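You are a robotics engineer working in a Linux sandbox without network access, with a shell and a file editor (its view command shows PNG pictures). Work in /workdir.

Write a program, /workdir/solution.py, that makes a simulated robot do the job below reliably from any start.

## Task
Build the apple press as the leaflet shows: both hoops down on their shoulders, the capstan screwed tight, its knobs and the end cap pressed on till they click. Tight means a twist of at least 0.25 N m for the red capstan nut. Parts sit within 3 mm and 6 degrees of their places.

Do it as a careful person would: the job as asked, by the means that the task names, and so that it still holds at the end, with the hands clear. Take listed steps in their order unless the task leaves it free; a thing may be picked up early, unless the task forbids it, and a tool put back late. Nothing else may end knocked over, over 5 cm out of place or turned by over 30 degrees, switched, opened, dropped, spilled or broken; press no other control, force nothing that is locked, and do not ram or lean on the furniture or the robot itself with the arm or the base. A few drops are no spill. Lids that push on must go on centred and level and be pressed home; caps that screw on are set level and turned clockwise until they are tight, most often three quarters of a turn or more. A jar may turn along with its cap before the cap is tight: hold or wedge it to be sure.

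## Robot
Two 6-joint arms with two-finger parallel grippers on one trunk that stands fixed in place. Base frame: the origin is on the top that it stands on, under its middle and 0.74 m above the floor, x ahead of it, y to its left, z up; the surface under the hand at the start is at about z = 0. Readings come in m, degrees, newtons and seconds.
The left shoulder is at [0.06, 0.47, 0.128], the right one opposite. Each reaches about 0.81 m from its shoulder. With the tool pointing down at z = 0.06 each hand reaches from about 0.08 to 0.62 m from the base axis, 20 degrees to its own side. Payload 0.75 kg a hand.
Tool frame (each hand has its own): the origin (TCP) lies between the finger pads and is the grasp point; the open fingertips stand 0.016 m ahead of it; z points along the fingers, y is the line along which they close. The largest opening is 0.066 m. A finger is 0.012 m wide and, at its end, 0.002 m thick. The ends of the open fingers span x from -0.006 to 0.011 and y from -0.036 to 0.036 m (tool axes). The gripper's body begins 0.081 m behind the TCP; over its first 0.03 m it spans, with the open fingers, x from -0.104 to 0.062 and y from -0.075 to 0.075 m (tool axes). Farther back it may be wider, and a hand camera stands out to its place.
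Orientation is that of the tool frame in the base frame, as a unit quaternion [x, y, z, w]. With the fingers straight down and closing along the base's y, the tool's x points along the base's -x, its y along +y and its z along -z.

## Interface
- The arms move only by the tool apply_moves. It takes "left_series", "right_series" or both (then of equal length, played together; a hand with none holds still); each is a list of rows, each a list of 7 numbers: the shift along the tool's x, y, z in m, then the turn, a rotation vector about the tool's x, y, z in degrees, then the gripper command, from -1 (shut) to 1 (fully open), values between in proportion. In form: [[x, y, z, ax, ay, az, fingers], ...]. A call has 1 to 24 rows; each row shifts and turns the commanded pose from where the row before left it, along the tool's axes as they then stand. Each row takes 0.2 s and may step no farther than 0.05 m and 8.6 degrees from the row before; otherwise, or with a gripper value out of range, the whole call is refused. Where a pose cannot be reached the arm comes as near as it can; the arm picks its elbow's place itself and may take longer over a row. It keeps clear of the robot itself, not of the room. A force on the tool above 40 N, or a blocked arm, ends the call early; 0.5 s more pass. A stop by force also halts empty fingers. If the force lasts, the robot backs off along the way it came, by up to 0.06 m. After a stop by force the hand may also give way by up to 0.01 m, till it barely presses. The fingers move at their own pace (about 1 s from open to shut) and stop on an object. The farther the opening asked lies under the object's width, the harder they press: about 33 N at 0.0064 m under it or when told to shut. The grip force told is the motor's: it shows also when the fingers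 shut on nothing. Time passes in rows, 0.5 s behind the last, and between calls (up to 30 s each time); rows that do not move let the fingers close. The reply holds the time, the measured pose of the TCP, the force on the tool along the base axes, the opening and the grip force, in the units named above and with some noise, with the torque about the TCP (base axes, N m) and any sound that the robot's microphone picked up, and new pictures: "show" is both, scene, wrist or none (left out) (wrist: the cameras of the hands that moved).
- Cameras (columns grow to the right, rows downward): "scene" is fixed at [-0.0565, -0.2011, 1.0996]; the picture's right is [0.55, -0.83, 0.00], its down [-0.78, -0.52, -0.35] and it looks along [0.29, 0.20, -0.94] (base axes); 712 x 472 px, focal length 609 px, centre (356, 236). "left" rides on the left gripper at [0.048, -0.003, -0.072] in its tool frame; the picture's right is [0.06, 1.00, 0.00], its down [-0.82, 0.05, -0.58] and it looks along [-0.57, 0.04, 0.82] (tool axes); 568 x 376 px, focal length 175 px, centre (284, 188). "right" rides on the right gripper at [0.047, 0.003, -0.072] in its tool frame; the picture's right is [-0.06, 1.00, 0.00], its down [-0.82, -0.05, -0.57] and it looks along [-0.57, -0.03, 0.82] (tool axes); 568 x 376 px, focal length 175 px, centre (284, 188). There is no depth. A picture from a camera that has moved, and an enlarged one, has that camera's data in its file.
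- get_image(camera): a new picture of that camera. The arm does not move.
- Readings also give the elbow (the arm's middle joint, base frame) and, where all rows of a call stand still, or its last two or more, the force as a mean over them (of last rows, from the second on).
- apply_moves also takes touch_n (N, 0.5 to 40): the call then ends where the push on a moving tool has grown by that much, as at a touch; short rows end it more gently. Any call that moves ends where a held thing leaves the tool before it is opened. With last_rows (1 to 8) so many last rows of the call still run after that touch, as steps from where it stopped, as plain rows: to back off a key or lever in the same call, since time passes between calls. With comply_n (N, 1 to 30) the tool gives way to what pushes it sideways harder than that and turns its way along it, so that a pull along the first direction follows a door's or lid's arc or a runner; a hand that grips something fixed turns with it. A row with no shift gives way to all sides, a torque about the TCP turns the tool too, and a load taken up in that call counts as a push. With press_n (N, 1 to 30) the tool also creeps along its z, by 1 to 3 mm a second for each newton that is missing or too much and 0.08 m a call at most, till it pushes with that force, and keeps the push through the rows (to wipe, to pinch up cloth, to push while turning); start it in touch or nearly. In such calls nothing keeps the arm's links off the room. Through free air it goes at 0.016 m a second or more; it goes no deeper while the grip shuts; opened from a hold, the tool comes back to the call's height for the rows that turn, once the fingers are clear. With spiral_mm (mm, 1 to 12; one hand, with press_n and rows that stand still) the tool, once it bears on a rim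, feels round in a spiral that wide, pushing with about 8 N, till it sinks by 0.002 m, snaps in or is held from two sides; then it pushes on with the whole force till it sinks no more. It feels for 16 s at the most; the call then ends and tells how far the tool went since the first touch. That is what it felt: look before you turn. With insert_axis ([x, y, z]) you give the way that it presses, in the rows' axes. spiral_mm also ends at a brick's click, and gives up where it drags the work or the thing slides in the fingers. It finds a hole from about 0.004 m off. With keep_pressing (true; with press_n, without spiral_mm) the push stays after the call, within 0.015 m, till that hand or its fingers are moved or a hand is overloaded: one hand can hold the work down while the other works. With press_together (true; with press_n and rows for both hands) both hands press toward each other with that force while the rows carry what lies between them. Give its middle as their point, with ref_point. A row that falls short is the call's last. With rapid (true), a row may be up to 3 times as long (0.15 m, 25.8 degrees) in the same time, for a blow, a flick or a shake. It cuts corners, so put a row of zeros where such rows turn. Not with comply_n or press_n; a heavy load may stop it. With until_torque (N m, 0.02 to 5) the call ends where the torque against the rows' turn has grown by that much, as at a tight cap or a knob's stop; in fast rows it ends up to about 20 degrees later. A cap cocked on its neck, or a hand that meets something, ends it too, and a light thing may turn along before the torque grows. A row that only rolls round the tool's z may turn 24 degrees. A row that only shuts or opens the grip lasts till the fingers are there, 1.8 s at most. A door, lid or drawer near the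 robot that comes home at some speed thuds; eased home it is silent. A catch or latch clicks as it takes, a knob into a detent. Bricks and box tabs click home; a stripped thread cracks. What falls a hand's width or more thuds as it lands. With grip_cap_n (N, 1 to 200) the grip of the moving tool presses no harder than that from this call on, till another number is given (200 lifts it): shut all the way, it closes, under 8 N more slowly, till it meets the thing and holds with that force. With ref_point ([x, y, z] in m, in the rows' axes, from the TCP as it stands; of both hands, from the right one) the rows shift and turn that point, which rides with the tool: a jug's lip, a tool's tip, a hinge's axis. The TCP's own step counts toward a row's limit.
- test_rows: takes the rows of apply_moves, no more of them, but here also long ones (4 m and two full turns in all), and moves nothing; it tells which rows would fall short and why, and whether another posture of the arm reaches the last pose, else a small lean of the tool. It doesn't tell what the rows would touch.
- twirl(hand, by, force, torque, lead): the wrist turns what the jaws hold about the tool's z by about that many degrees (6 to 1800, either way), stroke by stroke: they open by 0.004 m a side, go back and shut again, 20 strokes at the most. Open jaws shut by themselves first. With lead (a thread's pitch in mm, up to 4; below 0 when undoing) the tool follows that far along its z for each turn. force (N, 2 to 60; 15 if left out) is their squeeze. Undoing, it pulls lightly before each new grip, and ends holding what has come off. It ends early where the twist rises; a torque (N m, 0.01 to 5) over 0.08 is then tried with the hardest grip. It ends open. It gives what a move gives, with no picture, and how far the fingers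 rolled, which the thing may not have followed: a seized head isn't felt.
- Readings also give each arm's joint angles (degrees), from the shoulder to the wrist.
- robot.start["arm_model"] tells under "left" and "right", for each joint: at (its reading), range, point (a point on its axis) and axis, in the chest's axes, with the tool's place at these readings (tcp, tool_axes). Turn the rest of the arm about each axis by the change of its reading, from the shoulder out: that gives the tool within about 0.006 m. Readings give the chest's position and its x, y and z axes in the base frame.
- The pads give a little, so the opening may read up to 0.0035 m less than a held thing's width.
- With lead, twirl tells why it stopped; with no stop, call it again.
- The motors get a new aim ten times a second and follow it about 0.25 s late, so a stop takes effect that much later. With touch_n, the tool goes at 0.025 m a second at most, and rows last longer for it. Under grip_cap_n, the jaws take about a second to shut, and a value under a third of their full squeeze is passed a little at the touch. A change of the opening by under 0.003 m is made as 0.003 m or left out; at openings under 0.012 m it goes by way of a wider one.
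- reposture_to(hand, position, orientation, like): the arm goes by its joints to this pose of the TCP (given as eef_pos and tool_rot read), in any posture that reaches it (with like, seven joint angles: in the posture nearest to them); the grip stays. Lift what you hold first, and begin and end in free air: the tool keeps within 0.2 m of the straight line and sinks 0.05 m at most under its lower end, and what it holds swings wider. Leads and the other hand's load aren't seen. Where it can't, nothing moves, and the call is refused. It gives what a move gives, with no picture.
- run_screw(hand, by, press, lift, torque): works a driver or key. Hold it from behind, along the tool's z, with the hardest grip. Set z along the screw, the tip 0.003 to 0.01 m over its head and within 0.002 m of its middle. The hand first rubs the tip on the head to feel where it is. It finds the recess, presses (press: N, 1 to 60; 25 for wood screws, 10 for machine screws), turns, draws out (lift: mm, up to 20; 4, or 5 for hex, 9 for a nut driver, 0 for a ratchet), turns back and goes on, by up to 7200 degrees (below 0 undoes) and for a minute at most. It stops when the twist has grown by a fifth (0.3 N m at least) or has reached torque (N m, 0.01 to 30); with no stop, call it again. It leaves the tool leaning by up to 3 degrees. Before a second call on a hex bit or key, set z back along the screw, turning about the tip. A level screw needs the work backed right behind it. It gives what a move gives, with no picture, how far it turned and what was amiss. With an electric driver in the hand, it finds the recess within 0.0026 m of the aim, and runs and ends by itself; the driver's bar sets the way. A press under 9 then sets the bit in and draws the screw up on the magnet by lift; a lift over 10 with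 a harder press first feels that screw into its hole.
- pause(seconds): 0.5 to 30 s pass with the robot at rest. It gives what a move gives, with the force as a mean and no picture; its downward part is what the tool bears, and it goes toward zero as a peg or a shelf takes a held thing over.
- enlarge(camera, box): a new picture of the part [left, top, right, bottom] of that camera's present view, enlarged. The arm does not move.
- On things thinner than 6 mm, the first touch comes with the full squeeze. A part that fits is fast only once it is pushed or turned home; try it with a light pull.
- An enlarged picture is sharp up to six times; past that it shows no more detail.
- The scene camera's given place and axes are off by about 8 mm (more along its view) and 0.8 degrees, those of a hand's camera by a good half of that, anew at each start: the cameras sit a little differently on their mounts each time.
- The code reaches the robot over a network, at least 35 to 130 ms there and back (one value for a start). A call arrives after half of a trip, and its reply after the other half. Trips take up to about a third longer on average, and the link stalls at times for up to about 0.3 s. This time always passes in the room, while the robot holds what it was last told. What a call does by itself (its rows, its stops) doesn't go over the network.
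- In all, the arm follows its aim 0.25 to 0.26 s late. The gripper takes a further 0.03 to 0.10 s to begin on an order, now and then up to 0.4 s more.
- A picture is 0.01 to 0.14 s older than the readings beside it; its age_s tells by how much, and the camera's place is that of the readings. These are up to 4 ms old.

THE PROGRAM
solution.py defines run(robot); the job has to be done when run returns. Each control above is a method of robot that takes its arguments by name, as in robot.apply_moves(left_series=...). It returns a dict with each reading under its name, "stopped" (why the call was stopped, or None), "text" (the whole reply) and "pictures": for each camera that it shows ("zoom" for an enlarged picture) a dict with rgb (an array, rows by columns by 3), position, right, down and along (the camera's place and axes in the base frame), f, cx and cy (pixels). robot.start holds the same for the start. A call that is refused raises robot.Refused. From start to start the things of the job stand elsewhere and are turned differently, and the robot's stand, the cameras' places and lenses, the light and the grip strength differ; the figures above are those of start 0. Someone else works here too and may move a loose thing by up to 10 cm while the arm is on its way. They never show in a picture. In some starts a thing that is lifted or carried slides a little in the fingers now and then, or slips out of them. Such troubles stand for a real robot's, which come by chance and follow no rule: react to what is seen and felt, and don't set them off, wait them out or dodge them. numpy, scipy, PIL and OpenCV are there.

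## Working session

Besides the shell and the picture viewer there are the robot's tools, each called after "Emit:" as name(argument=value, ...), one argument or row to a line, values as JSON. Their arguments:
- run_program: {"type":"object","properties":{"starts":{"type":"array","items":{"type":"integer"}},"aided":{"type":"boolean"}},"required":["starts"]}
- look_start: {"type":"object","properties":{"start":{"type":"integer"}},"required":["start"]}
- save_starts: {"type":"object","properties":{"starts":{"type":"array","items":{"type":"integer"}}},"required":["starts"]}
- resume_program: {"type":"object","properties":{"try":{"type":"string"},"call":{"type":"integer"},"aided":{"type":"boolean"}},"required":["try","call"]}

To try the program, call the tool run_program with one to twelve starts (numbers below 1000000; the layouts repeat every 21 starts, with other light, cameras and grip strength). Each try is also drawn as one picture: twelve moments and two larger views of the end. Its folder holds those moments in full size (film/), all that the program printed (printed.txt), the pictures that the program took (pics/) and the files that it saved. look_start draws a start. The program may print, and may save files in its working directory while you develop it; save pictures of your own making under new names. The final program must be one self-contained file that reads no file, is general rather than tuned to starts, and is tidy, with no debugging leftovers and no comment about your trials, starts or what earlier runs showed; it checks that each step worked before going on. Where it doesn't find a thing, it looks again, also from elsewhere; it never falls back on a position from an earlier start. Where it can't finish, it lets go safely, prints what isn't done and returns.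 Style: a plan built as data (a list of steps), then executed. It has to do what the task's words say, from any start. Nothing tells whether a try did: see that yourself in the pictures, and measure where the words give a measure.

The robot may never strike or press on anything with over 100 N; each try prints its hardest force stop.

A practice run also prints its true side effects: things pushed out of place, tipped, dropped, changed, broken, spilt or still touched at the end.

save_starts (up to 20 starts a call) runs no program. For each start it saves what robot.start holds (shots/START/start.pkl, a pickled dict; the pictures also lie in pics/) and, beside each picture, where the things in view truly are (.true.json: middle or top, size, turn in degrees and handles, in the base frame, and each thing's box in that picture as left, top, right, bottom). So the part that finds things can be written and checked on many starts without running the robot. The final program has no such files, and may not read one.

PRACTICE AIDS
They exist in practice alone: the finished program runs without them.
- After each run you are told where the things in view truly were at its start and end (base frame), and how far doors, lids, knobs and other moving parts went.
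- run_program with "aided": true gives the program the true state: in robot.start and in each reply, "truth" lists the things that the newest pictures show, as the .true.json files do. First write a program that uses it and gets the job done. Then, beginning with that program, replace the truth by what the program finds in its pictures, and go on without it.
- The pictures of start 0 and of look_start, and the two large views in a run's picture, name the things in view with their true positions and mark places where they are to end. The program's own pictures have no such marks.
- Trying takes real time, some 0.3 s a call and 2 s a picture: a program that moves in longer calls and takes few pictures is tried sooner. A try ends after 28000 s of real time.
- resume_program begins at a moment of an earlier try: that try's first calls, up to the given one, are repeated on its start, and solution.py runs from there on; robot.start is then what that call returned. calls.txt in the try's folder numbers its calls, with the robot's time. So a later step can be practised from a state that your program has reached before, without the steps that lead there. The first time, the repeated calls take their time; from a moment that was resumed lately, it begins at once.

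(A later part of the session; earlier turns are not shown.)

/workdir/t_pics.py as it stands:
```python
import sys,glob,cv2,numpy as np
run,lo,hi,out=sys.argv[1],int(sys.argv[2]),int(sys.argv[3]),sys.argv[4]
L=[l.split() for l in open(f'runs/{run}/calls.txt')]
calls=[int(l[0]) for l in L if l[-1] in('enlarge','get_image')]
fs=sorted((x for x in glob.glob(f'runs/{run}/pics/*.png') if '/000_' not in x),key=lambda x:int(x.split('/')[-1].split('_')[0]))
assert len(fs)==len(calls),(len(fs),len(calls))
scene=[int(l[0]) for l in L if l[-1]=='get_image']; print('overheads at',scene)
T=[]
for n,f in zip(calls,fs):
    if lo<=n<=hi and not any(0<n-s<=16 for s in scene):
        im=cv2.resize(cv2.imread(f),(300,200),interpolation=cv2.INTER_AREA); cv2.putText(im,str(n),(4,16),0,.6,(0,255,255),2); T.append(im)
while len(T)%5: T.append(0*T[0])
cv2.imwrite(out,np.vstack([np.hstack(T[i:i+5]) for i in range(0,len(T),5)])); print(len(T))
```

Emit:
run_program(
  starts=[128,129,130,131,132,133,134,135,136,137,138,139],
)

```text
start 128: the program ran to its end; ended at 1618 s after 840 calls; force stops 0; side effects: none; picture: runs/068_start128/film.png
truly, at the start (base frame, m): red press pan middle [0.345, 0.06, 0.086], turned -90.0 degrees; oak stave middle [0.341, 0.466, 0.049], turned -132.0 degrees; oak stave middle [0.423, 0.41, 0.049], turned 31.0 degrees; oak stave middle [0.522, 0.177, 0.049], turned -155.0 degrees; oak stave middle [0.191, 0.078, 0.049], turned -27.0 degrees; oak stave middle [0.061, 0.222, 0.049], turned 118.0 degrees; oak stave middle [0.218, 0.498, 0.049], turned 41.0 degrees; oak stave middle [0.09, 0.0, 0.049], turned 117.0 degrees; oak stave middle [0.357, 0.342, 0.049], turned -179.0 degrees; steel drain plate middle [0.217, -0.116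, 0.009], turned -72.0 degrees; black hoop middle [0.307, -0.354, 0.009], turned -143.0 degrees; silver hoop middle [0.46, 0.279, 0.007], turned 83.0 degrees; wooden press plate middle [0.375, -0.191, 0.014], turned 109.0 degrees; round beech block middle [0.141, 0.177, 0.014], turned 33.0 degrees; round beech block middle [0.517, 0.002, 0.014], turned -174.0 degrees; brass thrust washer middle [0.333, -0.073, 0.005], turned -32.0 degrees
truly, at the end (base frame, m): red press pan middle [0.345, 0.06, 0.086], turned -90.0 degrees; oak stave middle [0.316, 0.021, 0.075], turned 134.0 degrees; oak stave middle [0.411, 0.06, 0.075], turned -91.0 degrees; oak stave middle [0.355, 0.005, 0.075], turned 180.0 degrees; oak stave middle [0.394, 0.021, 0.075], turned -135.0 degrees; oak stave middle [0.355, 0.115, 0.075], turned 0.0 degrees; oak stave middle [0.395, 0.099, 0.075], turned -45.0 degrees; oak stave middle [0.316, 0.099, 0.075], turned 45.0 degrees; oak stave middle [0.3, 0.06, 0.075], turned 90.0 degrees; steel drain plate middle [0.355, 0.06, 0.035], turned -58.0 degrees; black hoop middle [0.356, 0.061, 0.067], turned -158.0 degrees; silver hoop middle [0.355, 0.059, 0.107], turned 83.0 degrees; wooden press plate middle [0.355, 0.06, 0.058], turned -157.0 degrees; round beech block middle [0.355, 0.059, 0.086], turned 73.0 degrees; round beech block middle [0.355, 0.06, 0.114], turned 175.0 degrees; brass thrust washer middle [0.355, 0.059, 0.132], turned -68.0 degrees
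stave 4: the stave slipped out of the fingers
The press is built.

start 129: the program ran to its end; ended at 1714 s after 894 calls; force stops 0; side effects: none; picture: runs/068_start129/film.png
truly, at the start (base frame, m): red press pan middle [0.353, 0.02, 0.086], turned -87.0 degrees; oak stave middle [0.449, 0.16, 0.049], turned -39.0 degrees; oak stave middle [0.206, 0.086, 0.049], turned 49.0 degrees; oak stave middle [0.134, 0.113, 0.049], turned -152.0 degrees; oak stave middle [0.141, -0.143, 0.049], turned -85.0 degrees; oak stave middle [0.498, 0.203, 0.049], turned 85.0 degrees; oak stave middle [0.46, 0.26, 0.049], turned -93.0 degrees; oak stave middle [0.069, 0.149, 0.049], turned 82.0 degrees; oak stave middle [0.404, 0.27, 0.049], turned -77.0 degrees; steel drain plate middle [0.113, -0.017, 0.009], turned 20.0 degrees; black hoop middle [0.213, -0.32, 0.009], turned 162.0 degrees; silver hoop middle [0.445, 0.399, 0.007], turned -40.0 degrees; wooden press plate middle [0.435, -0.139, 0.014], turned -85.0 degrees; round beech block middle [0.37, 0.165, 0.014], turned -81.0 degrees; round beech block middle [0.504, 0.043, 0.014], turned -82.0 degrees; brass thrust washer middle [0.142, -0.2, 0.005], turned 88.0 degrees
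truly, at the end (base frame, m): red press pan middle [0.353, 0.02, 0.086], turned -87.0 degrees; oak stave middle [0.4, 0.062, 0.075], turned -42.0 degrees; oak stave middle [0.308, 0.018, 0.075], turned 92.0 degrees; oak stave middle [0.404, -0.017, 0.075], turned -132.0 degrees; oak stave middle [0.366, -0.034, 0.075], turned -177.0 degrees; oak stave middle [0.325, -0.02, 0.075], turned 138.0 degrees; oak stave middle [0.419, 0.023, 0.075], turned -87.0 degrees; oak stave middle [0.322, 0.058, 0.075], turned 48.0 degrees; oak stave middle [0.36, 0.076, 0.075], turned 3.0 degrees; steel drain plate middle [0.363, 0.021, 0.035], turned 100.0 degrees; black hoop middle [0.363, 0.02, 0.067], turned 123.0 degrees; silver hoop middle [0.363, 0.021, 0.107], turned -65.0 degrees; wooden press plate middle [0.364, 0.021, 0.058], turned -98.0 degrees; round beech block middle [0.363, 0.02, 0.114], turned -61.0 degrees; round beech block middle [0.363, 0.021, 0.086], turned -47.0 degrees; brass thrust washer middle [0.363, 0.02, 0.132], turned 133.0 degrees
The press is built.

start 130: the program ran to its end; ended at 1709 s after 865 calls; force stops 0; side effects: none; picture: runs/068_start130/film.png
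truly, at the start (base frame, m): red press pan middle [0.345, 0.01, 0.086], turned -90.0 degrees; oak stave middle [0.022, 0.102, 0.049], turned -141.0 degrees; oak stave middle [0.436, 0.432, 0.049], turned 138.0 degrees; oak stave middle [0.15, -0.025, 0.049], turned 89.0 degrees; oak stave middle [0.206, 0.067, 0.049], turned 64.0 degrees; oak stave middle [0.115, 0.072, 0.049], turned 31.0 degrees; oak stave middle [0.435, 0.196, 0.049], turned -164.0 degrees; oak stave middle [0.219, 0.383, 0.049], turned 170.0 degrees; oak stave middle [0.109, 0.123, 0.049], turned -141.0 degrees; steel drain plate middle [0.435, -0.23, 0.009], turned -96.0 degrees; black hoop middle [0.163, -0.301, 0.009], turned 145.0 degrees; silver hoop middle [0.427, 0.301, 0.007], turned -92.0 degrees; wooden press plate middle [0.312, -0.159, 0.014], turned 3.0 degrees; round beech block middle [0.343, 0.442, 0.014], turned 85.0 degrees; round beech block middle [0.493, -0.052, 0.014], turned -20.0 degrees; brass thrust washer middle [0.491, 0.2, 0.005], turned -7.0 degrees
truly, at the end (base frame, m): red press pan middle [0.345, 0.01, 0.086], turned -90.0 degrees; oak stave middle [0.355, 0.066, 0.075], turned 0.0 degrees; oak stave middle [0.394, 0.049, 0.075], turned -45.0 degrees; oak stave middle [0.3, 0.01, 0.075], turned 90.0 degrees; oak stave middle [0.316, 0.049, 0.075], turned 46.0 degrees; oak stave middle [0.41, 0.01, 0.075], turned -91.0 degrees; oak stave middle [0.355, -0.045, 0.075], turned 180.0 degrees; oak stave middle [0.316, -0.029, 0.075], turned 135.0 degrees; oak stave middle [0.394, -0.029, 0.075], turned -135.0 degrees; steel drain plate middle [0.355, 0.01, 0.035], turned -35.0 degrees; black hoop middle [0.355, 0.011, 0.067], turned -171.0 degrees; silver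 hoop middle [0.354, 0.011, 0.107], turned -126.0 degrees; wooden press plate middle [0.354, 0.009, 0.058], turned -27.0 degrees; round beech block middle [0.355, 0.01, 0.114], turned 26.0 degrees; round beech block middle [0.355, 0.011, 0.086], turned -34.0 degrees; brass thrust washer middle [0.355, 0.011, 0.132], turned -61.0 degrees
The press is built.

start 131: the program ran to its end; ended at 1694 s after 859 calls; force stops 0; side effects: none; picture: runs/068_start131/film.png
truly, at the start (base frame, m): red press pan middle [0.351, 0.061, 0.086], turned -91.0 degrees; oak stave middle [0.066, 0.17, 0.049], turned -60.0 degrees; oak stave middle [0.219, 0.27, 0.057], turned -90.0 degrees; oak stave middle [0.133, 0.265, 0.049], turned -114.0 degrees; oak stave middle [0.267, 0.495, 0.049], turned -50.0 degrees; oak stave middle [0.415, 0.22, 0.049], turned -7.0 degrees; oak stave middle [0.36, 0.201, 0.049], turned -160.0 degrees; oak stave middle [0.349, 0.485, 0.049], turned 44.0 degrees; steel drain plate middle [0.136, -0.069, 0.009], turned -33.0 degrees; black hoop middle [0.226, -0.354, 0.009], turned -92.0 degrees; silver hoop middle [0.428, 0.348, 0.007], turned -92.0 degrees; wooden press plate middle [0.27, -0.166, 0.014], turned 86.0 degrees; round beech block middle [0.032, 0.305, 0.014], turned 45.0 degrees; round beech block middle [0.495, 0.161, 0.014], turned -94.0 degrees; brass thrust washer middle [0.478, -0.119, 0.005], turned -126.0 degrees; red capstan nut middle [0.501, -0.22, 0.016], turned -109.0 degrees
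truly, at the end (base frame, m): red press pan middle [0.351, 0.061, 0.086], turned -91.0 degrees; oak stave middle [0.4, 0.022, 0.075], turned -136.0 degrees; oak stave middle [0.321, 0.023, 0.075], turned 134.0 degrees; oak stave middle [0.322, 0.101, 0.075], turned 45.0 degrees; oak stave middle [0.416, 0.06, 0.075], turned -91.0 degrees; oak stave middle [0.306, 0.062, 0.075], turned 89.0 degrees; oak stave middle [0.362, 0.117, 0.075], turned -1.0 degrees; oak stave middle [0.361, 0.006, 0.075], turned 179.0 degrees; oak stave middle [0.401, 0.1, 0.075], turned -46.0 degrees; steel drain plate middle [0.361, 0.061, 0.035], turned 28.0 degrees; black hoop middle [0.361, 0.062, 0.067], turned -32.0 degrees; silver hoop middle [0.36, 0.062, 0.107], turned -166.0 degrees; wooden press plate middle [0.361, 0.061, 0.058], turned 115.0 degrees; round beech block middle [0.361, 0.06, 0.114], turned 120.0 degrees; round beech block middle [0.36, 0.061, 0.086], turned -138.0 degrees; brass thrust washer middle [0.361, 0.061, 0.132], turned -66.0 degrees
end cap: the end cap did not go in
The press is built.

start 132: the program ran to its end; ended at 1511 s after 780 calls; force stops 0; side effects: none; picture: runs/068_start132/film.png
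truly, at the start (base frame, m): red press pan middle [0.245, -0.04, 0.086], turned -90.0 degrees; oak stave middle [-0.051, 0.302, 0.049], turned -18.0 degrees; oak stave middle [0.04, 0.267, 0.049], turned -88.0 degrees; oak stave middle [0.055, 0.176, 0.049], turned -70.0 degrees; oak stave middle [0.263, 0.12, 0.049], turned -153.0 degrees; oak stave middle [0.308, 0.174, 0.049], turned 66.0 degrees; oak stave middle [0.153, 0.254, 0.057], turned -72.0 degrees; oak stave middle [0.406, 0.058, 0.049], turned 126.0 degrees; oak stave middle [0.409, -0.112, 0.049], turned -97.0 degrees; steel drain plate middle [0.145, -0.208, 0.009], turned -86.0 degrees; black hoop middle [0.265, -0.354, 0.009], turned 67.0 degrees; silver hoop middle [0.44, 0.287, 0.007], turned 37.0 degrees; wooden press plate middle [0.3, -0.204, 0.014], turned -86.0 degrees; round beech block middle [0.212, 0.349, 0.014], turned 116.0 degrees; round beech block middle [0.338, 0.101, 0.014], turned 140.0 degrees; brass thrust washer middle [0.1, -0.109, 0.005], turned 82.0 degrees
truly, at the end (base frame, m): red press pan middle [0.245, -0.04, 0.086], turned -90.0 degrees; oak stave middle [0.2, -0.04, 0.075], turned 90.0 degrees; oak stave middle [0.294, -0.001, 0.075], turned -45.0 degrees; oak stave middle [0.255, -0.095, 0.075], turned -180.0 degrees; oak stave middle [0.31, -0.04, 0.075], turned -90.0 degrees; oak stave middle [0.215, -0.079, 0.075], turned 135.0 degrees; oak stave middle [0.255, 0.016, 0.075], turned 1.0 degrees; oak stave middle [0.216, 0.0, 0.075], turned 45.0 degrees; oak stave middle [0.294, -0.079, 0.075], turned -136.0 degrees; steel drain plate middle [0.255, -0.04, 0.035], turned -141.0 degrees; black hoop middle [0.255, -0.039, 0.067], turned 35.0 degrees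; silver hoop middle [0.254, -0.04, 0.107], turned -7.0 degrees; wooden press plate middle [0.255, -0.04, 0.058], turned 18.0 degrees; round beech block middle [0.255, -0.039, 0.114], turned -169.0 degrees; round beech block middle [0.255, -0.04, 0.086], turned 69.0 degrees; brass thrust washer middle [0.255, -0.039, 0.132], turned 35.0 degrees
The press is built.

start 133: the program ran to its end; ended at 1532 s after 808 calls; force stops 0; side effects: none; picture: runs/068_start133/film.png
truly, at the start (base frame, m): red press pan middle [0.357, -0.041, 0.086], turned -91.0 degrees; oak stave middle [0.158, 0.172, 0.049], turned -149.0 degrees; oak stave middle [0.114, 0.245, 0.049], turned 86.0 degrees; oak stave middle [0.137, -0.069, 0.049], turned 171.0 degrees; oak stave middle [0.069, 0.287, 0.049], turned 1.0 degrees; oak stave middle [0.424, 0.134, 0.049], turned -76.0 degrees; oak stave middle [0.007, 0.102, 0.049], turned 80.0 degrees; oak stave middle [0.17, 0.237, 0.049], turned 178.0 degrees; oak stave middle [0.213, -0.05, 0.049], turned -140.0 degrees; steel drain plate middle [0.123, 0.091, 0.009], turned -3.0 degrees; black hoop middle [0.271, -0.44, 0.009], turned 125.0 degrees; silver hoop middle [0.525, 0.258, 0.007], turned -2.0 degrees; wooden press plate middle [0.347, -0.229, 0.014], turned -88.0 degrees; round beech block middle [0.356, 0.14, 0.014], turned -80.0 degrees; round beech block middle [0.505, 0.106, 0.014], turned 136.0 degrees; brass thrust washer middle [0.201, -0.244, 0.005], turned 128.0 degrees
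truly, at the end (base frame, m): red press pan middle [0.357, -0.041, 0.086], turned -91.0 degrees; oak stave middle [0.369, 0.014, 0.075], turned -1.0 degrees; oak stave middle [0.33, -0.001, 0.075], turned 44.0 degrees; oak stave middle [0.406, -0.081, 0.075], turned -136.0 degrees; oak stave middle [0.407, -0.003, 0.075], turned -46.0 degrees; oak stave middle [0.423, -0.042, 0.075], turned -91.0 degrees; oak stave middle [0.312, -0.04, 0.075], turned 89.0 degrees; oak stave middle [0.327, -0.08, 0.075], turned 133.0 degrees; oak stave middle [0.367, -0.096, 0.075], turned 179.0 degrees; steel drain plate middle [0.367, -0.041, 0.035], turned -5.0 degrees; black hoop middle [0.368, -0.042, 0.067], turned 126.0 degrees; silver hoop middle [0.367, -0.04, 0.107], turned 14.0 degrees; wooden press plate middle [0.367, -0.041, 0.058], turned -121.0 degrees; round beech block middle [0.368, -0.041, 0.114], turned -122.0 degrees; round beech block middle [0.367, -0.042, 0.086], turned 92.0 degrees; brass thrust washer middle [0.367, -0.042, 0.132], turned 95.0 degrees
The press is built.

start 134: the program ran to its end; ended at 1700 s after 924 calls; force stops 0; side effects: none; picture: runs/068_start134/film.png
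truly, at the start (base frame, m): red press pan middle [0.354, -0.038, 0.086], turned -87.0 degrees; oak stave middle [0.093, 0.292, 0.049], turned 178.0 degrees; oak stave middle [0.504, 0.086, 0.049], turned -107.0 degrees; oak stave middle [0.128, 0.025, 0.049], turned 130.0 degrees; oak stave middle [0.161, 0.169, 0.049], turned 5.0 degrees; oak stave middle [0.042, 0.17, 0.049], turned -79.0 degrees; oak stave middle [0.522, -0.024, 0.049], turned 68.0 degrees; oak stave middle [0.291, 0.17, 0.057], turned -90.0 degrees; oak stave middle [0.083, 0.239, 0.049], turned 52.0 degrees; steel drain plate middle [0.477, -0.256, 0.009], turned 93.0 degrees; black hoop middle [0.352, -0.375, 0.009], turned -89.0 degrees; silver hoop middle [0.471, 0.3, 0.007], turned -96.0 degrees; wooden press plate middle [0.333, -0.244, 0.014], turned -80.0 degrees; round beech block middle [0.418, 0.109, 0.014], turned 100.0 degrees; round beech block middle [0.516, 0.185, 0.014], turned -94.0 degrees; brass thrust washer middle [0.183, -0.128, 0.005], turned -69.0 degrees
truly, at the end (base frame, m): red press pan middle [0.354, -0.037, 0.086], turned -87.0 degrees; oak stave middle [0.327, -0.078, 0.075], turned 138.0 degrees; oak stave middle [0.419, -0.034, 0.075], turned -87.0 degrees; oak stave middle [0.405, -0.074, 0.075], turned -132.0 degrees; oak stave middle [0.401, 0.004, 0.075], turned -42.0 degrees; oak stave middle [0.367, -0.092, 0.075], turned -177.0 degrees; oak stave middle [0.323, 0.001, 0.075], turned 48.0 degrees; oak stave middle [0.361, 0.019, 0.075], turned 3.0 degrees; oak stave middle [0.308, -0.04, 0.075], turned 93.0 degrees; steel drain plate middle [0.363, -0.037, 0.035], turned 109.0 degrees; black hoop middle [0.364, -0.036, 0.067], turned -88.0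 degrees; silver hoop middle [0.364, -0.036, 0.107], turned -80.0 degrees; wooden press plate middle [0.364, -0.037, 0.058], turned -108.0 degrees; round beech block middle [0.364, -0.037, 0.114], turned 153.0 degrees; round beech block middle [0.364, -0.037, 0.086], turned -61.0 degrees; brass thrust washer middle [0.364, -0.037, 0.132], turned -88.0 degrees
second knob: the knob did not go in
The press is built.

start 135: the program ran to its end; ended at 1519 s after 786 calls; force stops 0; side effects: none; picture: runs/068_start135/film.png
truly, at the start (base frame, m): red press pan middle [0.346, 0.075, 0.086], turned -88.0 degrees; oak stave middle [0.099, 0.149, 0.049], turned -129.0 degrees; oak stave middle [0.194, -0.003, 0.049], turned -161.0 degrees; oak stave middle [0.057, 0.229, 0.049], turned 162.0 degrees; oak stave middle [0.156, 0.242, 0.049], turned 4.0 degrees; oak stave middle [0.152, 0.111, 0.049], turned 164.0 degrees; oak stave middle [0.441, 0.25, 0.049], turned 71.0 degrees; oak stave middle [0.37, 0.404, 0.049], turned 56.0 degrees; oak stave middle [0.213, 0.079, 0.049], turned 83.0 degrees; steel drain plate middle [0.174, -0.113, 0.009], turned -71.0 degrees; black hoop middle [0.151, -0.27, 0.009], turned 113.0 degrees; silver hoop middle [0.516, 0.451, 0.007], turned 126.0 degrees; wooden press plate middle [0.468, -0.277, 0.014], turned -59.0 degrees; round beech block middle [0.361, 0.232, 0.014], turned -100.0 degrees; round beech block middle [0.506, 0.244, 0.014], turned 57.0 degrees; brass thrust washer middle [0.42, -0.148, 0.005], turned 61.0 degrees
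truly, at the end (base frame, m): red press pan middle [0.346, 0.075, 0.086], turned -88.0 degrees; oak stave middle [0.396, 0.037, 0.075], turned -134.0 degrees; oak stave middle [0.358, 0.02, 0.075], turned -179.0 degrees; oak stave middle [0.318, 0.035, 0.075], turned 137.0 degrees; oak stave middle [0.411, 0.077, 0.075], turned -88.0 degrees; oak stave middle [0.301, 0.074, 0.075], turned 92.0 degrees; oak stave middle [0.394, 0.116, 0.075], turned -43.0 degrees; oak stave middle [0.355, 0.131, 0.075], turned 2.0 degrees; oak stave middle [0.316, 0.114, 0.075], turned 46.0 degrees; steel drain plate middle [0.356, 0.076, 0.035], turned 5.0 degrees; black hoop middle [0.357, 0.076, 0.067], turned 173.0 degrees; silver hoop middle [0.356, 0.075, 0.107], turned 69.0 degrees; wooden press plate middle [0.357, 0.076, 0.058], turned 25.0 degrees; round beech block middle [0.357, 0.075, 0.114], turned -147.0 degrees; round beech block middle [0.356, 0.076, 0.086], turned 9.0 degrees; brass thrust washer middle [0.357, 0.075, 0.132], turned 123.0 degrees
The press is built.

start 136: the program ran to its end; ended at 1629 s after 868 calls; force stops 0; side effects: none; picture: runs/068_start136/film.png
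truly, at the start (base frame, m): red press pan middle [0.406, 0.067, 0.086], turned -99.0 degrees; oak stave middle [0.098, 0.321, 0.049], turned 61.0 degrees; oak stave middle [0.304, 0.477, 0.049], turned 88.0 degrees; oak stave middle [0.503, 0.401, 0.049], turned -22.0 degrees; oak stave middle [0.18, 0.148, 0.049], turned -51.0 degrees; oak stave middle [0.242, 0.423, 0.057], turned -79.0 degrees; oak stave middle [0.242, 0.023, 0.049], turned -130.0 degrees; oak stave middle [0.243, 0.17, 0.049], turned 97.0 degrees; oak stave middle [0.239, 0.102, 0.049], turned -60.0 degrees; steel drain plate middle [0.113, 0.005, 0.009], turned -74.0 degrees; black hoop middle [0.184, -0.304, 0.009], turned -147.0 degrees; silver hoop middle [0.388, 0.305, 0.007], turned -90.0 degrees; wooden press plate middle [0.459, -0.272, 0.014], turned 121.0 degrees; round beech block middle [0.398, -0.099, 0.014], turned -37.0 degrees; round beech block middle [0.505, 0.262, 0.014], turned -87.0 degrees; brass thrust washer middle [0.197, -0.041, 0.005], turned 178.0 degrees
truly, at the end (base frame, m): red press pan middle [0.406, 0.067, 0.086], turned -100.0 degrees; oak stave middle [0.371, 0.033, 0.075], turned 125.0 degrees; oak stave middle [0.407, 0.011, 0.075], turned 170.0 degrees; oak stave middle [0.384, 0.11, 0.075], turned 35.0 degrees; oak stave middle [0.461, 0.097, 0.075], turned -55.0 degrees; oak stave middle [0.47, 0.056, 0.075], turned -100.0 degrees; oak stave middle [0.448, 0.019, 0.075], turned -145.0 degrees; oak stave middle [0.361, 0.074, 0.075], turned 80.0 degrees; oak stave middle [0.425, 0.12, 0.075], turned -9.0 degrees; steel drain plate middle [0.416, 0.066, 0.035], turned 8.0 degrees; black hoop middle [0.416, 0.066, 0.067], turned 145.0 degrees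; silver hoop middle [0.415, 0.064, 0.107], turned -145.0 degrees; wooden press plate middle [0.416, 0.064, 0.058], turned 50.0 degrees; round beech block middle [0.416, 0.066, 0.114], turned -64.0 degrees; round beech block middle [0.416, 0.065, 0.086], turned -141.0 degrees; brass thrust washer middle [0.417, 0.065, 0.132], turned -143.0 degrees
The press is built.

start 137: the program ran to its end; ended at 1711 s after 894 calls; force stops 0; side effects: none; picture: runs/068_start137/film.png
truly, at the start (base frame, m): red press pan middle [0.345, 0.01, 0.086], turned -90.0 degrees; oak stave middle [0.051, 0.348, 0.049], turned 52.0 degrees; oak stave middle [0.106, 0.013, 0.049], turned 108.0 degrees; oak stave middle [0.143, -0.094, 0.049], turned -8.0 degrees; oak stave middle [0.043, 0.14, 0.049], turned 101.0 degrees; oak stave middle [0.16, 0.206, 0.049], turned 160.0 degrees; oak stave middle [0.509, 0.069, 0.049], turned 52.0 degrees; oak stave middle [0.442, 0.268, 0.049], turned -74.0 degrees; oak stave middle [0.167, -0.029, 0.049], turned -116.0 degrees; steel drain plate middle [0.225, -0.164, 0.009], turned -82.0 degrees; black hoop middle [0.309, -0.311, 0.009], turned -76.0 degrees; silver hoop middle [0.488, 0.389, 0.007], turned -165.0 degrees; wooden press plate middle [0.344, -0.155, 0.014], turned -88.0 degrees; round beech block middle [0.402, 0.161, 0.014], turned 169.0 degrees; round beech block middle [0.45, -0.154, 0.014], turned 167.0 degrees; brass thrust washer middle [0.485, -0.023, 0.005], turned 115.0 degrees
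truly, at the end (base frame, m): red press pan middle [0.345, 0.01, 0.086], turned -90.0 degrees; oak stave middle [0.394, 0.049, 0.075], turned -45.0 degrees; oak stave middle [0.3, 0.01, 0.075], turned 90.0 degrees; oak stave middle [0.355, -0.045, 0.075], turned 180.0 degrees; oak stave middle [0.316, 0.05, 0.075], turned 45.0 degrees; oak stave middle [0.41, 0.01, 0.075], turned -91.0 degrees; oak stave middle [0.316, -0.029, 0.075], turned 135.0 degrees; oak stave middle [0.355, 0.065, 0.075], turned 0.0 degrees; oak stave middle [0.394, -0.029, 0.075], turned -135.0 degrees; steel drain plate middle [0.355, 0.01, 0.035], turned -36.0 degrees; black hoop middle [0.355, 0.01, 0.067], turned -105.0 degrees; silver hoop middle [0.354, 0.01, 0.107], turned 164.0 degrees; wooden press plate middle [0.355, 0.009, 0.058], turned -122.0 degrees; round beech block middle [0.355, 0.01, 0.114], turned -160.0 degrees; round beech block middle [0.356, 0.01, 0.086], turned -163.0 degrees; brass thrust washer middle [0.355, 0.009, 0.132], turned 59.0 degrees
The press is built.

start 138: the program ran to its end; ended at 1426 s after 757 calls; force stops 0; side effects: none; picture: runs/068_start138/film.png
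truly, at the start (base frame, m): red press pan middle [0.326, -0.038, 0.086], turned -89.0 degrees; oak stave middle [0.378, 0.16, 0.049], turned 147.0 degrees; oak stave middle [0.202, 0.324, 0.049], turned -86.0 degrees; oak stave middle [0.157, 0.137, 0.049], turned -92.0 degrees; oak stave middle [0.094, 0.146, 0.049], turned 93.0 degrees; oak stave middle [0.443, 0.195, 0.049], turned 115.0 degrees; oak stave middle [0.511, -0.007, 0.049], turned 132.0 degrees; oak stave middle [0.134, 0.28, 0.049], turned -100.0 degrees; oak stave middle [0.074, -0.048, 0.049], turned -115.0 degrees; steel drain plate middle [0.218, -0.238, 0.009], turned -76.0 degrees; black hoop middle [0.257, -0.455, 0.009], turned -103.0 degrees; silver hoop middle [0.403, 0.298, 0.007], turned -83.0 degrees; wooden press plate middle [0.348, -0.224, 0.014], turned 80.0 degrees; round beech block middle [0.483, -0.11, 0.014], turned 63.0 degrees; round beech block middle [0.48, 0.12, 0.014], turned 30.0 degrees; brass thrust washer middle [0.494, -0.218, 0.005], turned 175.0 degrees
truly, at the end (base frame, m): red press pan middle [0.326, -0.038, 0.086], turned -89.0 degrees; oak stave middle [0.375, 0.002, 0.075], turned -45.0 degrees; oak stave middle [0.391, -0.038, 0.075], turned -90.0 degrees; oak stave middle [0.336, -0.094, 0.075], turned -179.0 degrees; oak stave middle [0.297, 0.0, 0.075], turned 46.0 degrees; oak stave middle [0.297, -0.078, 0.075], turned 135.0 degrees; oak stave middle [0.28, -0.039, 0.075], turned 91.0 degrees; oak stave middle [0.336, 0.017, 0.075], turned 1.0 degrees; oak stave middle [0.376, -0.077, 0.075], turned -135.0 degrees; steel drain plate middle [0.336, -0.038, 0.035], turned -13.0 degrees; black hoop middle [0.336, -0.038, 0.067], turned -105.0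 degrees; silver hoop middle [0.335, -0.038, 0.107], turned -157.0 degrees; wooden press plate middle [0.336, -0.038, 0.058], turned 139.0 degrees; round beech block middle [0.337, -0.038, 0.086], turned 111.0 degrees; round beech block middle [0.336, -0.037, 0.114], turned 0.0 degrees; brass thrust washer middle [0.336, -0.038, 0.132], turned 173.0 degrees
The press is built.

start 139: the program ran to its end; ended at 1618 s after 853 calls; force stops 0; side effects: none; picture: runs/068_start139/film.png
truly, at the start (base frame, m): red press pan middle [0.368, 0.048, 0.086], turned -95.0 degrees; oak stave middle [0.084, 0.222, 0.049], turned 84.0 degrees; oak stave middle [0.129, 0.209, 0.049], turned 18.0 degrees; oak stave middle [0.274, 0.446, 0.049], turned -120.0 degrees; oak stave middle [0.121, 0.156, 0.049], turned -73.0 degrees; oak stave middle [0.545, 0.34, 0.049], turned -147.0 degrees; oak stave middle [0.153, 0.265, 0.049], turned 30.0 degrees; oak stave middle [0.393, 0.484, 0.049], turned 63.0 degrees; oak stave middle [0.106, 0.334, 0.049], turned -105.0 degrees; steel drain plate middle [0.115, -0.092, 0.009], turned 55.0 degrees; black hoop middle [0.11, -0.239, 0.009], turned 95.0 degrees; silver hoop middle [0.405, 0.356, 0.007], turned -93.0 degrees; wooden press plate middle [0.321, -0.178, 0.014], turned -88.0 degrees; round beech block middle [0.365, 0.206, 0.014], turned -47.0 degrees; round beech block middle [0.455, 0.21, 0.014], turned -76.0 degrees; brass thrust washer middle [0.511, 0.034, 0.005], turned 178.0 degrees
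truly, at the end (base frame, m): red press pan middle [0.368, 0.048, 0.086], turned -95.0 degrees; oak stave middle [0.343, 0.089, 0.075], turned 41.0 degrees; oak stave middle [0.433, 0.042, 0.075], turned -95.0 degrees; oak stave middle [0.323, 0.052, 0.075], turned 85.0 degrees; oak stave middle [0.414, 0.004, 0.075], turned -140.0 degrees; oak stave middle [0.373, -0.008, 0.075], turned 175.0 degrees; oak stave middle [0.336, 0.011, 0.075], turned 130.0 degrees; oak stave middle [0.383, 0.102, 0.075], turned -5.0 degrees; oak stave middle [0.421, 0.082, 0.075], turned -50.0 degrees; steel drain plate middle [0.378, 0.047, 0.035], turned 128.0 degrees; black hoop middle [0.378, 0.047, 0.067], turned 123.0 degrees; silver hoop middle [0.377, 0.046, 0.107], turned -143.0 degrees; wooden press plate middle [0.378, 0.047, 0.058], turned -16.0 degrees; round beech block middle [0.378, 0.046, 0.114], turned -97.0 degrees; round beech block middle [0.379, 0.047, 0.086], turned -127.0 degrees; brass thrust washer middle [0.379, 0.047, 0.132], turned -108.0 degrees
The press is built.
```

```bash
cd /workdir && cat endm.py && python3 endm.py 068; md5sum solution.py old/final_068.py runs/068_start131/solution.py
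```

```text
import glob,cv2,numpy as np,sys,json
# end frames (cropped round the press) and the last hand picture of each try of a run
tiles=[]
for d in sorted(glob.glob(f'runs/{sys.argv[1]}_start*')):
    im=cv2.imread(sorted(glob.glob(d+'/film/*.png'))[-1]); f=np.log(im.astype(np.float32)+4)
    red=((f[...,2]-f[...,1]>.6)&(f[...,0]-f[...,1]>-.15)).astype(np.float32); red[:,int(.8*im.shape[1]):]=0; red[int(.8*im.shape[0]):]=0
    x,y=cv2.minMaxLoc(cv2.GaussianBlur(red,(0,0),22))[3]; h=62
    a=cv2.resize(cv2.getRectSubPix(im,(2*h,2*h),(x,y-12)),(260,260),interpolation=cv2.INTER_CUBIC)
    b=cv2.imread(sorted(glob.glob(d+'/pics/*zoom.png'),key=lambda s:int(s.split('/')[-1].split('_')[0]))[-1]); H,W=b.shape[:2]
    b=cv2.resize(b[:,(W-H)//2:(W+H)//2],(260,260),interpolation=cv2.INTER_AREA)
    t=np.hstack([a,b]); cv2.putText(t,d.split('_')[-1],(4,16),0,.6,(0,255,255),2); tiles.append(t)
while len(tiles)%3: tiles.append(0*tiles[0])
cv2.imwrite('/tmp/end.png',np.vstack([np.hstack(tiles[i:i+3]) for i in range(0,len(tiles),3)]))
3e6f810077d2c7fdbcd9f67587ab34ef  solution.py
3e6f810077d2c7fdbcd9f67587ab34ef  old/final_068.py
3e6f810077d2c7fdbcd9f67587ab34ef  runs/068_start131/solution.py
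```

View /tmp/end.png

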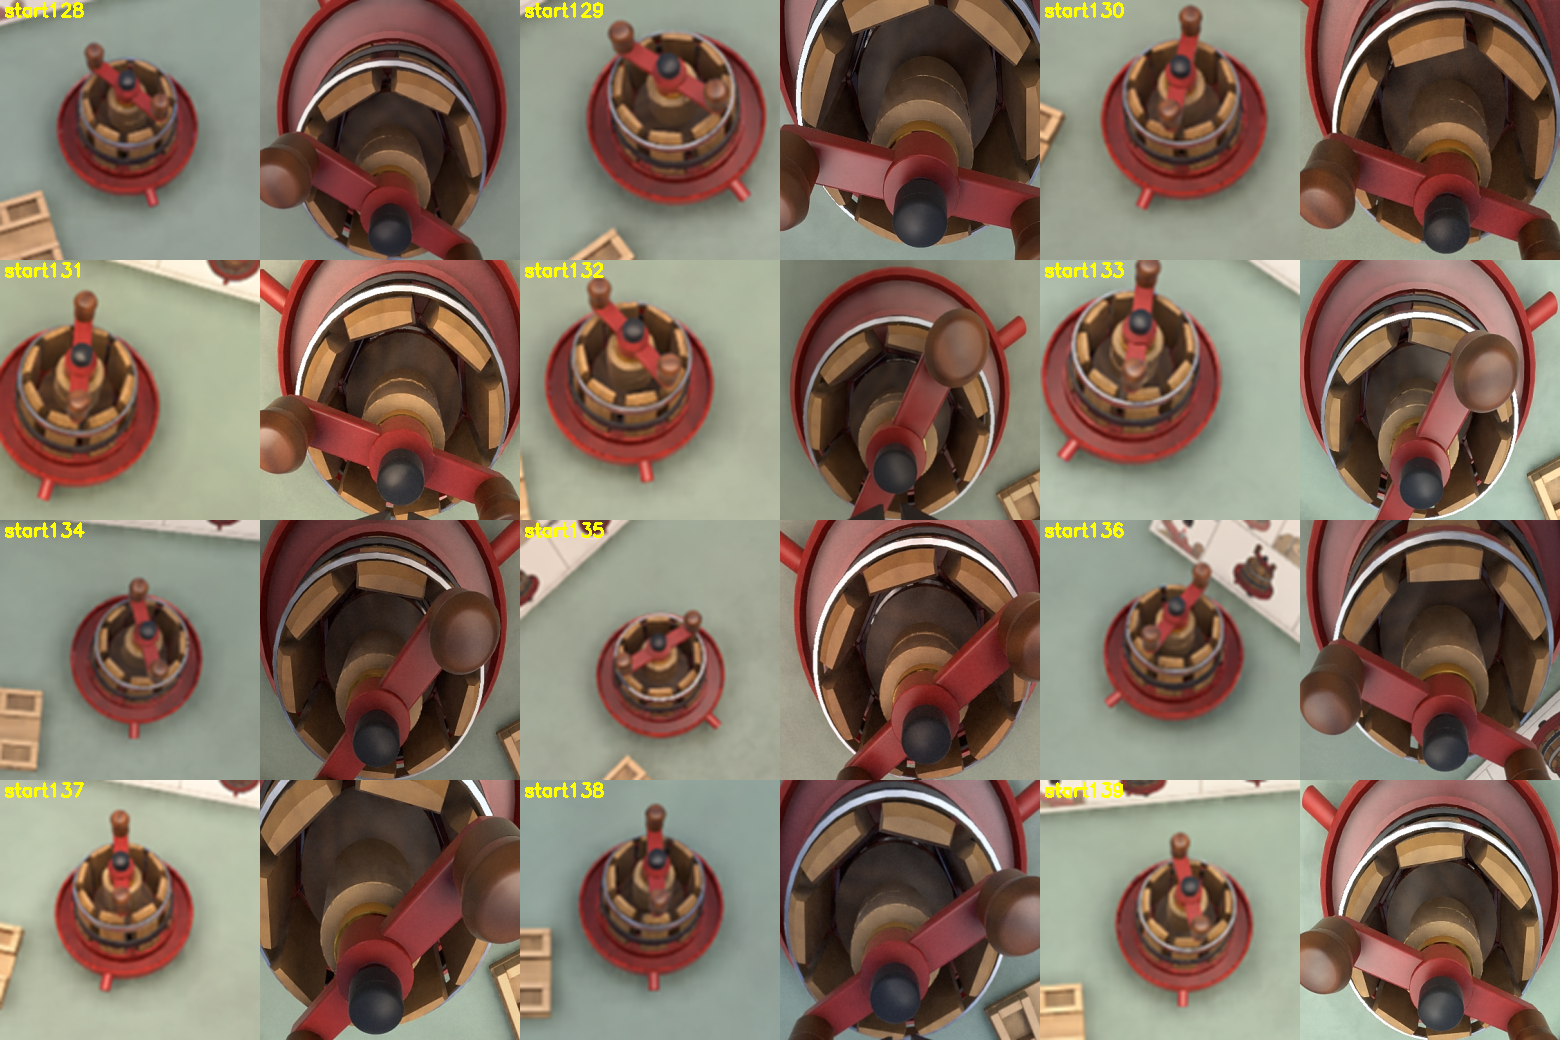

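```bash
cd /workdir && sed -n '/^def click_home/,$p' src/72_push.py; cat src/75_screw.py | sed -n '1,96p'; for s in 131 134; do grep -n get_image runs/068_start$s/calls.txt | tr '\n' ';'; echo; done
```

```text
def click_home(cell, part):
    """Presses a knob or the cap on till it clicks, or till it has borne three full pushes in its place."""
    fastened = sum(thing.kind in (KNOB, CAP) for thing in cell.built)
    for _ in range(3):
        slide_home(cell, part)
        push(cell, part, part.kind.height * Z, 0.006, 32)
        if sum(arm.clicks for arm in cell.arms) >= fastened:
            return
    slide_home(cell, part)
    print(f'No click was heard from the {part.kind.name}.')


# ---------------------------------------------------------------- the capstan

STROKE = np.arange(0, 331, 7.5) * DEG
PITCH, HUB, NUT_TIGHT = 0.00175, 0.031, 0.137
TIGHT_READINGS = ((1.65, 1), (1.35, 4), (0.8, 16))      # enough: a twist in N m that is read so many times
HUB_GRASPS = grasps((0, 0, 13), HUB / MM, (0, 180, -20, 20, 160, 200), np.arange(-40, 41, 10) * DEG)


def round_spindle(cell, tool, angle, sink=0.0):
    """The tool's pose after a clockwise turn with the nut."""
    return about(cell.pan.pose[:3, 3], flat(0, 0, -angle, -sink - PITCH * angle / (2 * np.pi))) @ tool


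def span(cell, arm, tool):
    """How far an arm can turn the nut from this pose."""
    poses = np.array([round_spindle(cell, tool, angle) for angle in STROKE])
    joints = arm.joints_for(poses)
    easy = (strain(arm, poses) < 4) & (joints[:, 2] > 33 * DEG) & (joints[:, 4] < 115 * DEG)
    return STROKE[max(np.append(easy, False).argmin() - 1, 0)]


def measure_nut(cell, nut, seen):
    """Takes over how the nut is turned and, in part, how high it stands."""
    if seen.rating < SHOWN:
        raise Trouble('the capstan does not show on the spindle')
    height = max(nut.pose[2, 3] + 0.35 * (seen.pose[2, 3] - nut.pose[2, 3]), NUT_TIGHT)
    nut.pose = cell.pan.pose @ flat(0, 0, yaw_of(inv(cell.pan.pose) @ seen.pose), height)


def grip_hub(cell, nut):
    """Takes the nut's hub with the hand that gets the longest stroke; at the end, close behind the nut's arms.

    If the nut shows poorly from where the hand waits, it is measured once from above.
    """
    holds, doubted = list(itertools.product(cell.arms, HUB_GRASPS)), False
    for _ in range(5):
        planned, late = nut.pose, nut.pose[2, 3] < NUT_TIGHT + 0.001
        options = [(arm, planned @ grasp.pose) for arm, grasp in holds]
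        costs = [6 + 0.7 * grasp.penalty - span(cell, arm, planned @ grasp.pose) - late * grasp.pose[0, 1] * grasp.pose[1, 1]
                 for arm, grasp in holds]
        arm, pose = station(cell, options, costs, HUB + APPROACH)
        seen = cell.examine(arm, nut, SPINS)
        if seen.rating > SURE - 0.03:
            measure_nut(cell, nut, seen)
        elif not doubted:
            measure_nut(cell, nut, see(cell, nut))
            doubted = True
        turned = wrap(yaw_of(nut.pose @ inv(planned)), np.pi)
        if abs(turned) < 10 * DEG and np.linalg.norm(arm.miss(pose)) < 1.3 * HOVER:
            close_on(arm, nut, Grasp(inv(nut.pose) @ shift(*(nut.pose - planned)[:3, 3]) @ pose, HUB))
            return arm
    raise Trouble('no hand got a good hold on the capstan')


def wind(cell, arm, nut):
    """Turns the gripped nut as far as the arm goes, gently where it is nearly down; tells whether it is tight."""
    start = arm.tool()
    whole = span(cell, arm, start)
    free = np.clip((nut.pose[2, 3] - NUT_TIGHT - 0.0012) / PITCH * 2 * np.pi, 0, whole)
    angles = np.r_[np.arange(0, free, 7.5 * DEG), np.arange(free, whole + 1e-6, 3.5 * DEG)][1:]
    poses = [round_spindle(cell, start, angle, min(0.003, 0.008 * angle)) for angle in angles]
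    tight = bool(poses and arm.follow(arm.joints_for(np.array(poses)), free=False, until_torque=0.35)) and tighten(cell, arm)
    if tight:
        arm.lean(PAD, np.zeros(3), rows=2)
    nut.pose = round_spindle(cell, nut.pose, (0.1 - yaw_of(arm.tool() @ inv(start))) % (2 * np.pi) - 0.1)
    return tight


def tighten(cell, arm):
    """Turns on in small steps to a twist just short of turning the whole press; tells whether it got there."""
    start, twists = arm.tool(), []
    while all(sum(twist > level for twist in twists) < count for level, count in TIGHT_READINGS):
        joints = arm.joints_for(round_spindle(cell, start, 1.5 * DEG * (len(twists) + 1), 0.002))
        if len(twists) > 100 or not arm.allows(joints) or joints[2] < 28 * DEG or arm.follow([joints] * 3, free=False):
            return max(twists, default=0) > 1.35
        twists.append(arm.torque[2])
    return True


def screw_down(cell, nut):
    """Screws the nut down stroke by stroke, and tightens it."""
    seen = see(cell, nut)
    if seen.rating < SHOWN:
        cell.built.remove(nut)
    measure_nut(cell, nut, seen)
    for _ in range(45):
        arm = grip_hub(cell, nut)
        tight = wind(cell, arm, nut)
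        let_go(arm, APPROACH)
        if tight:
            measure_nut(cell, nut, see(cell, nut))
            if nut.pose[2, 3] < NUT_TIGHT + 0.004:
                return
    raise Trouble('the capstan did not get tight on the washer')
5:5 10.4 s get_image;84:84 122.7 s get_image;803:803 1615.7 s get_image;
5:5 10.8 s get_image;86:86 122.1 s get_image;822:822 1535.7 s get_image;
```

```bash
cd /workdir && python3 - <<'EOF'
import subprocess,cv2,numpy as np
ims=[]
for s in (131,134):
    L=[l.split() for l in open(f'runs/068_start{s}/calls.txt')]
    o=[int(l[0]) for l in L if l[-1]=='get_image'][-1]
    subprocess.run(['python3','t_pics.py',f'068_start{s}',str(o-62),str(o+34),f'/tmp/r{s}.png'])
    ims.append(cv2.imread(f'/tmp/r{s}.png')[:600])
cv2.imwrite('/tmp/a.png',np.vstack([ims[0],np.full((12,1500,3),255,np.uint8),ims[1]]))
EOF
```

```text
overheads at [5, 84, 803]
15
overheads at [5, 86, 822]
20
```

View /tmp/a.png

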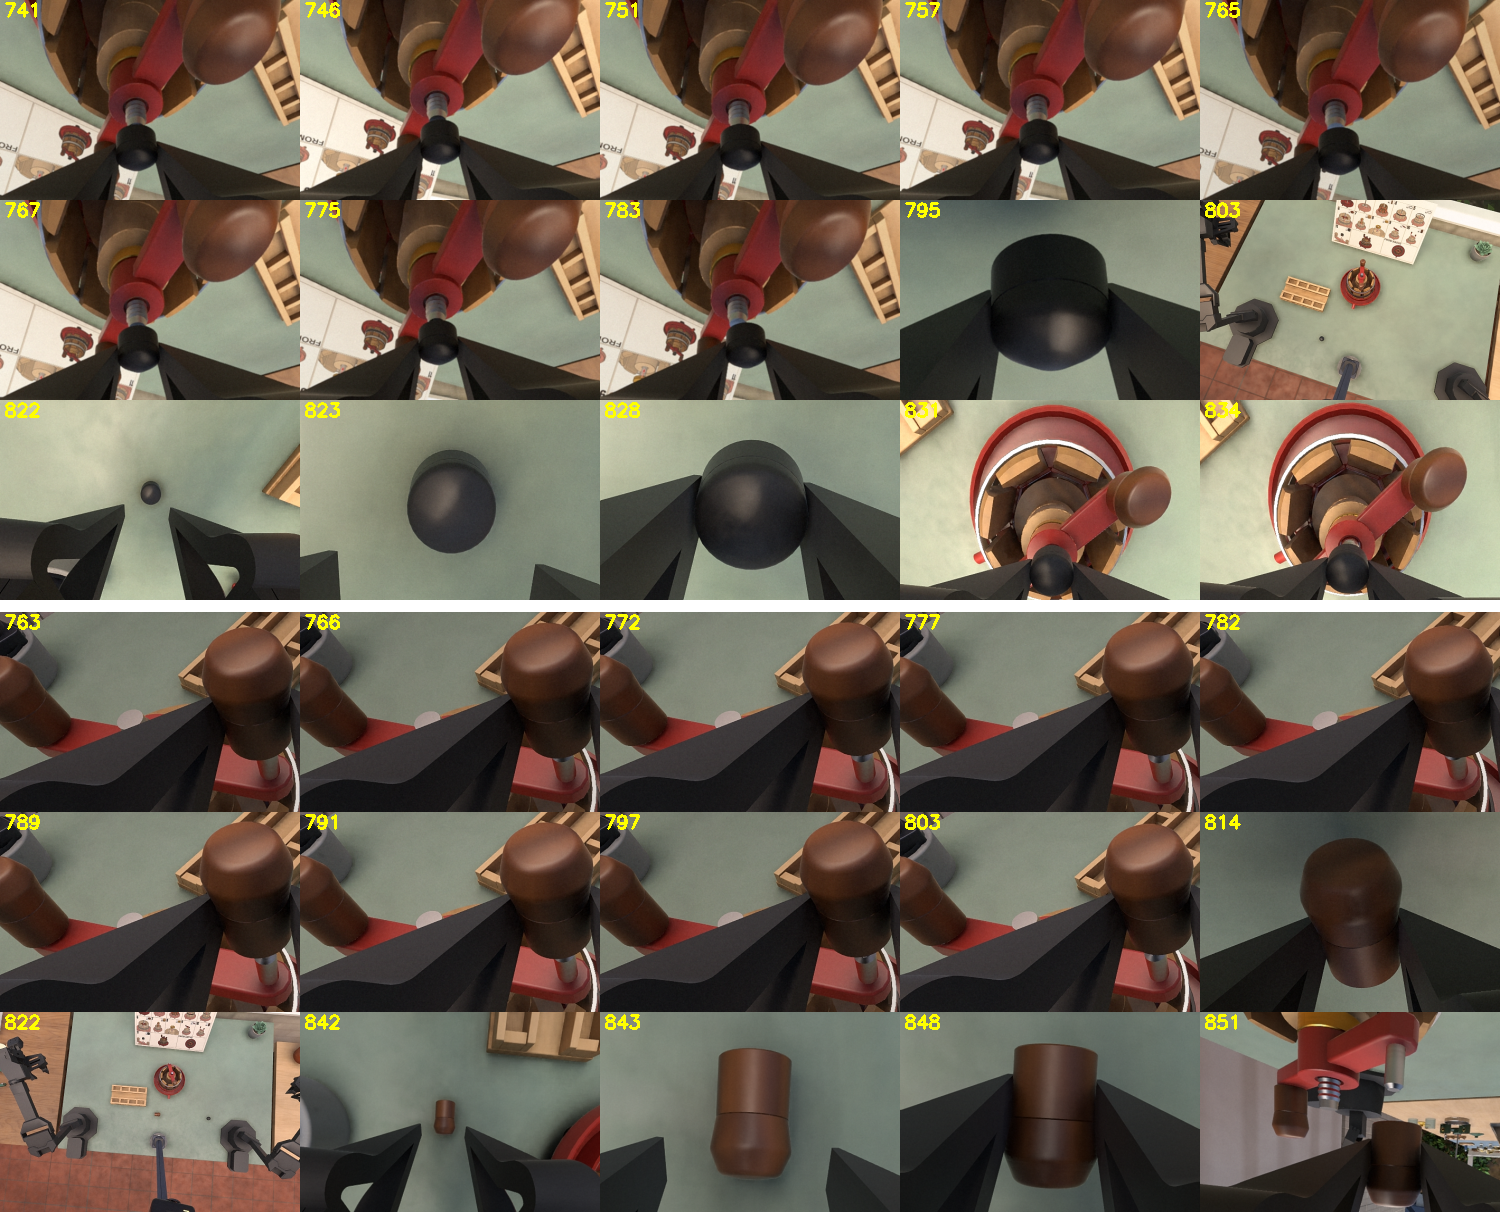

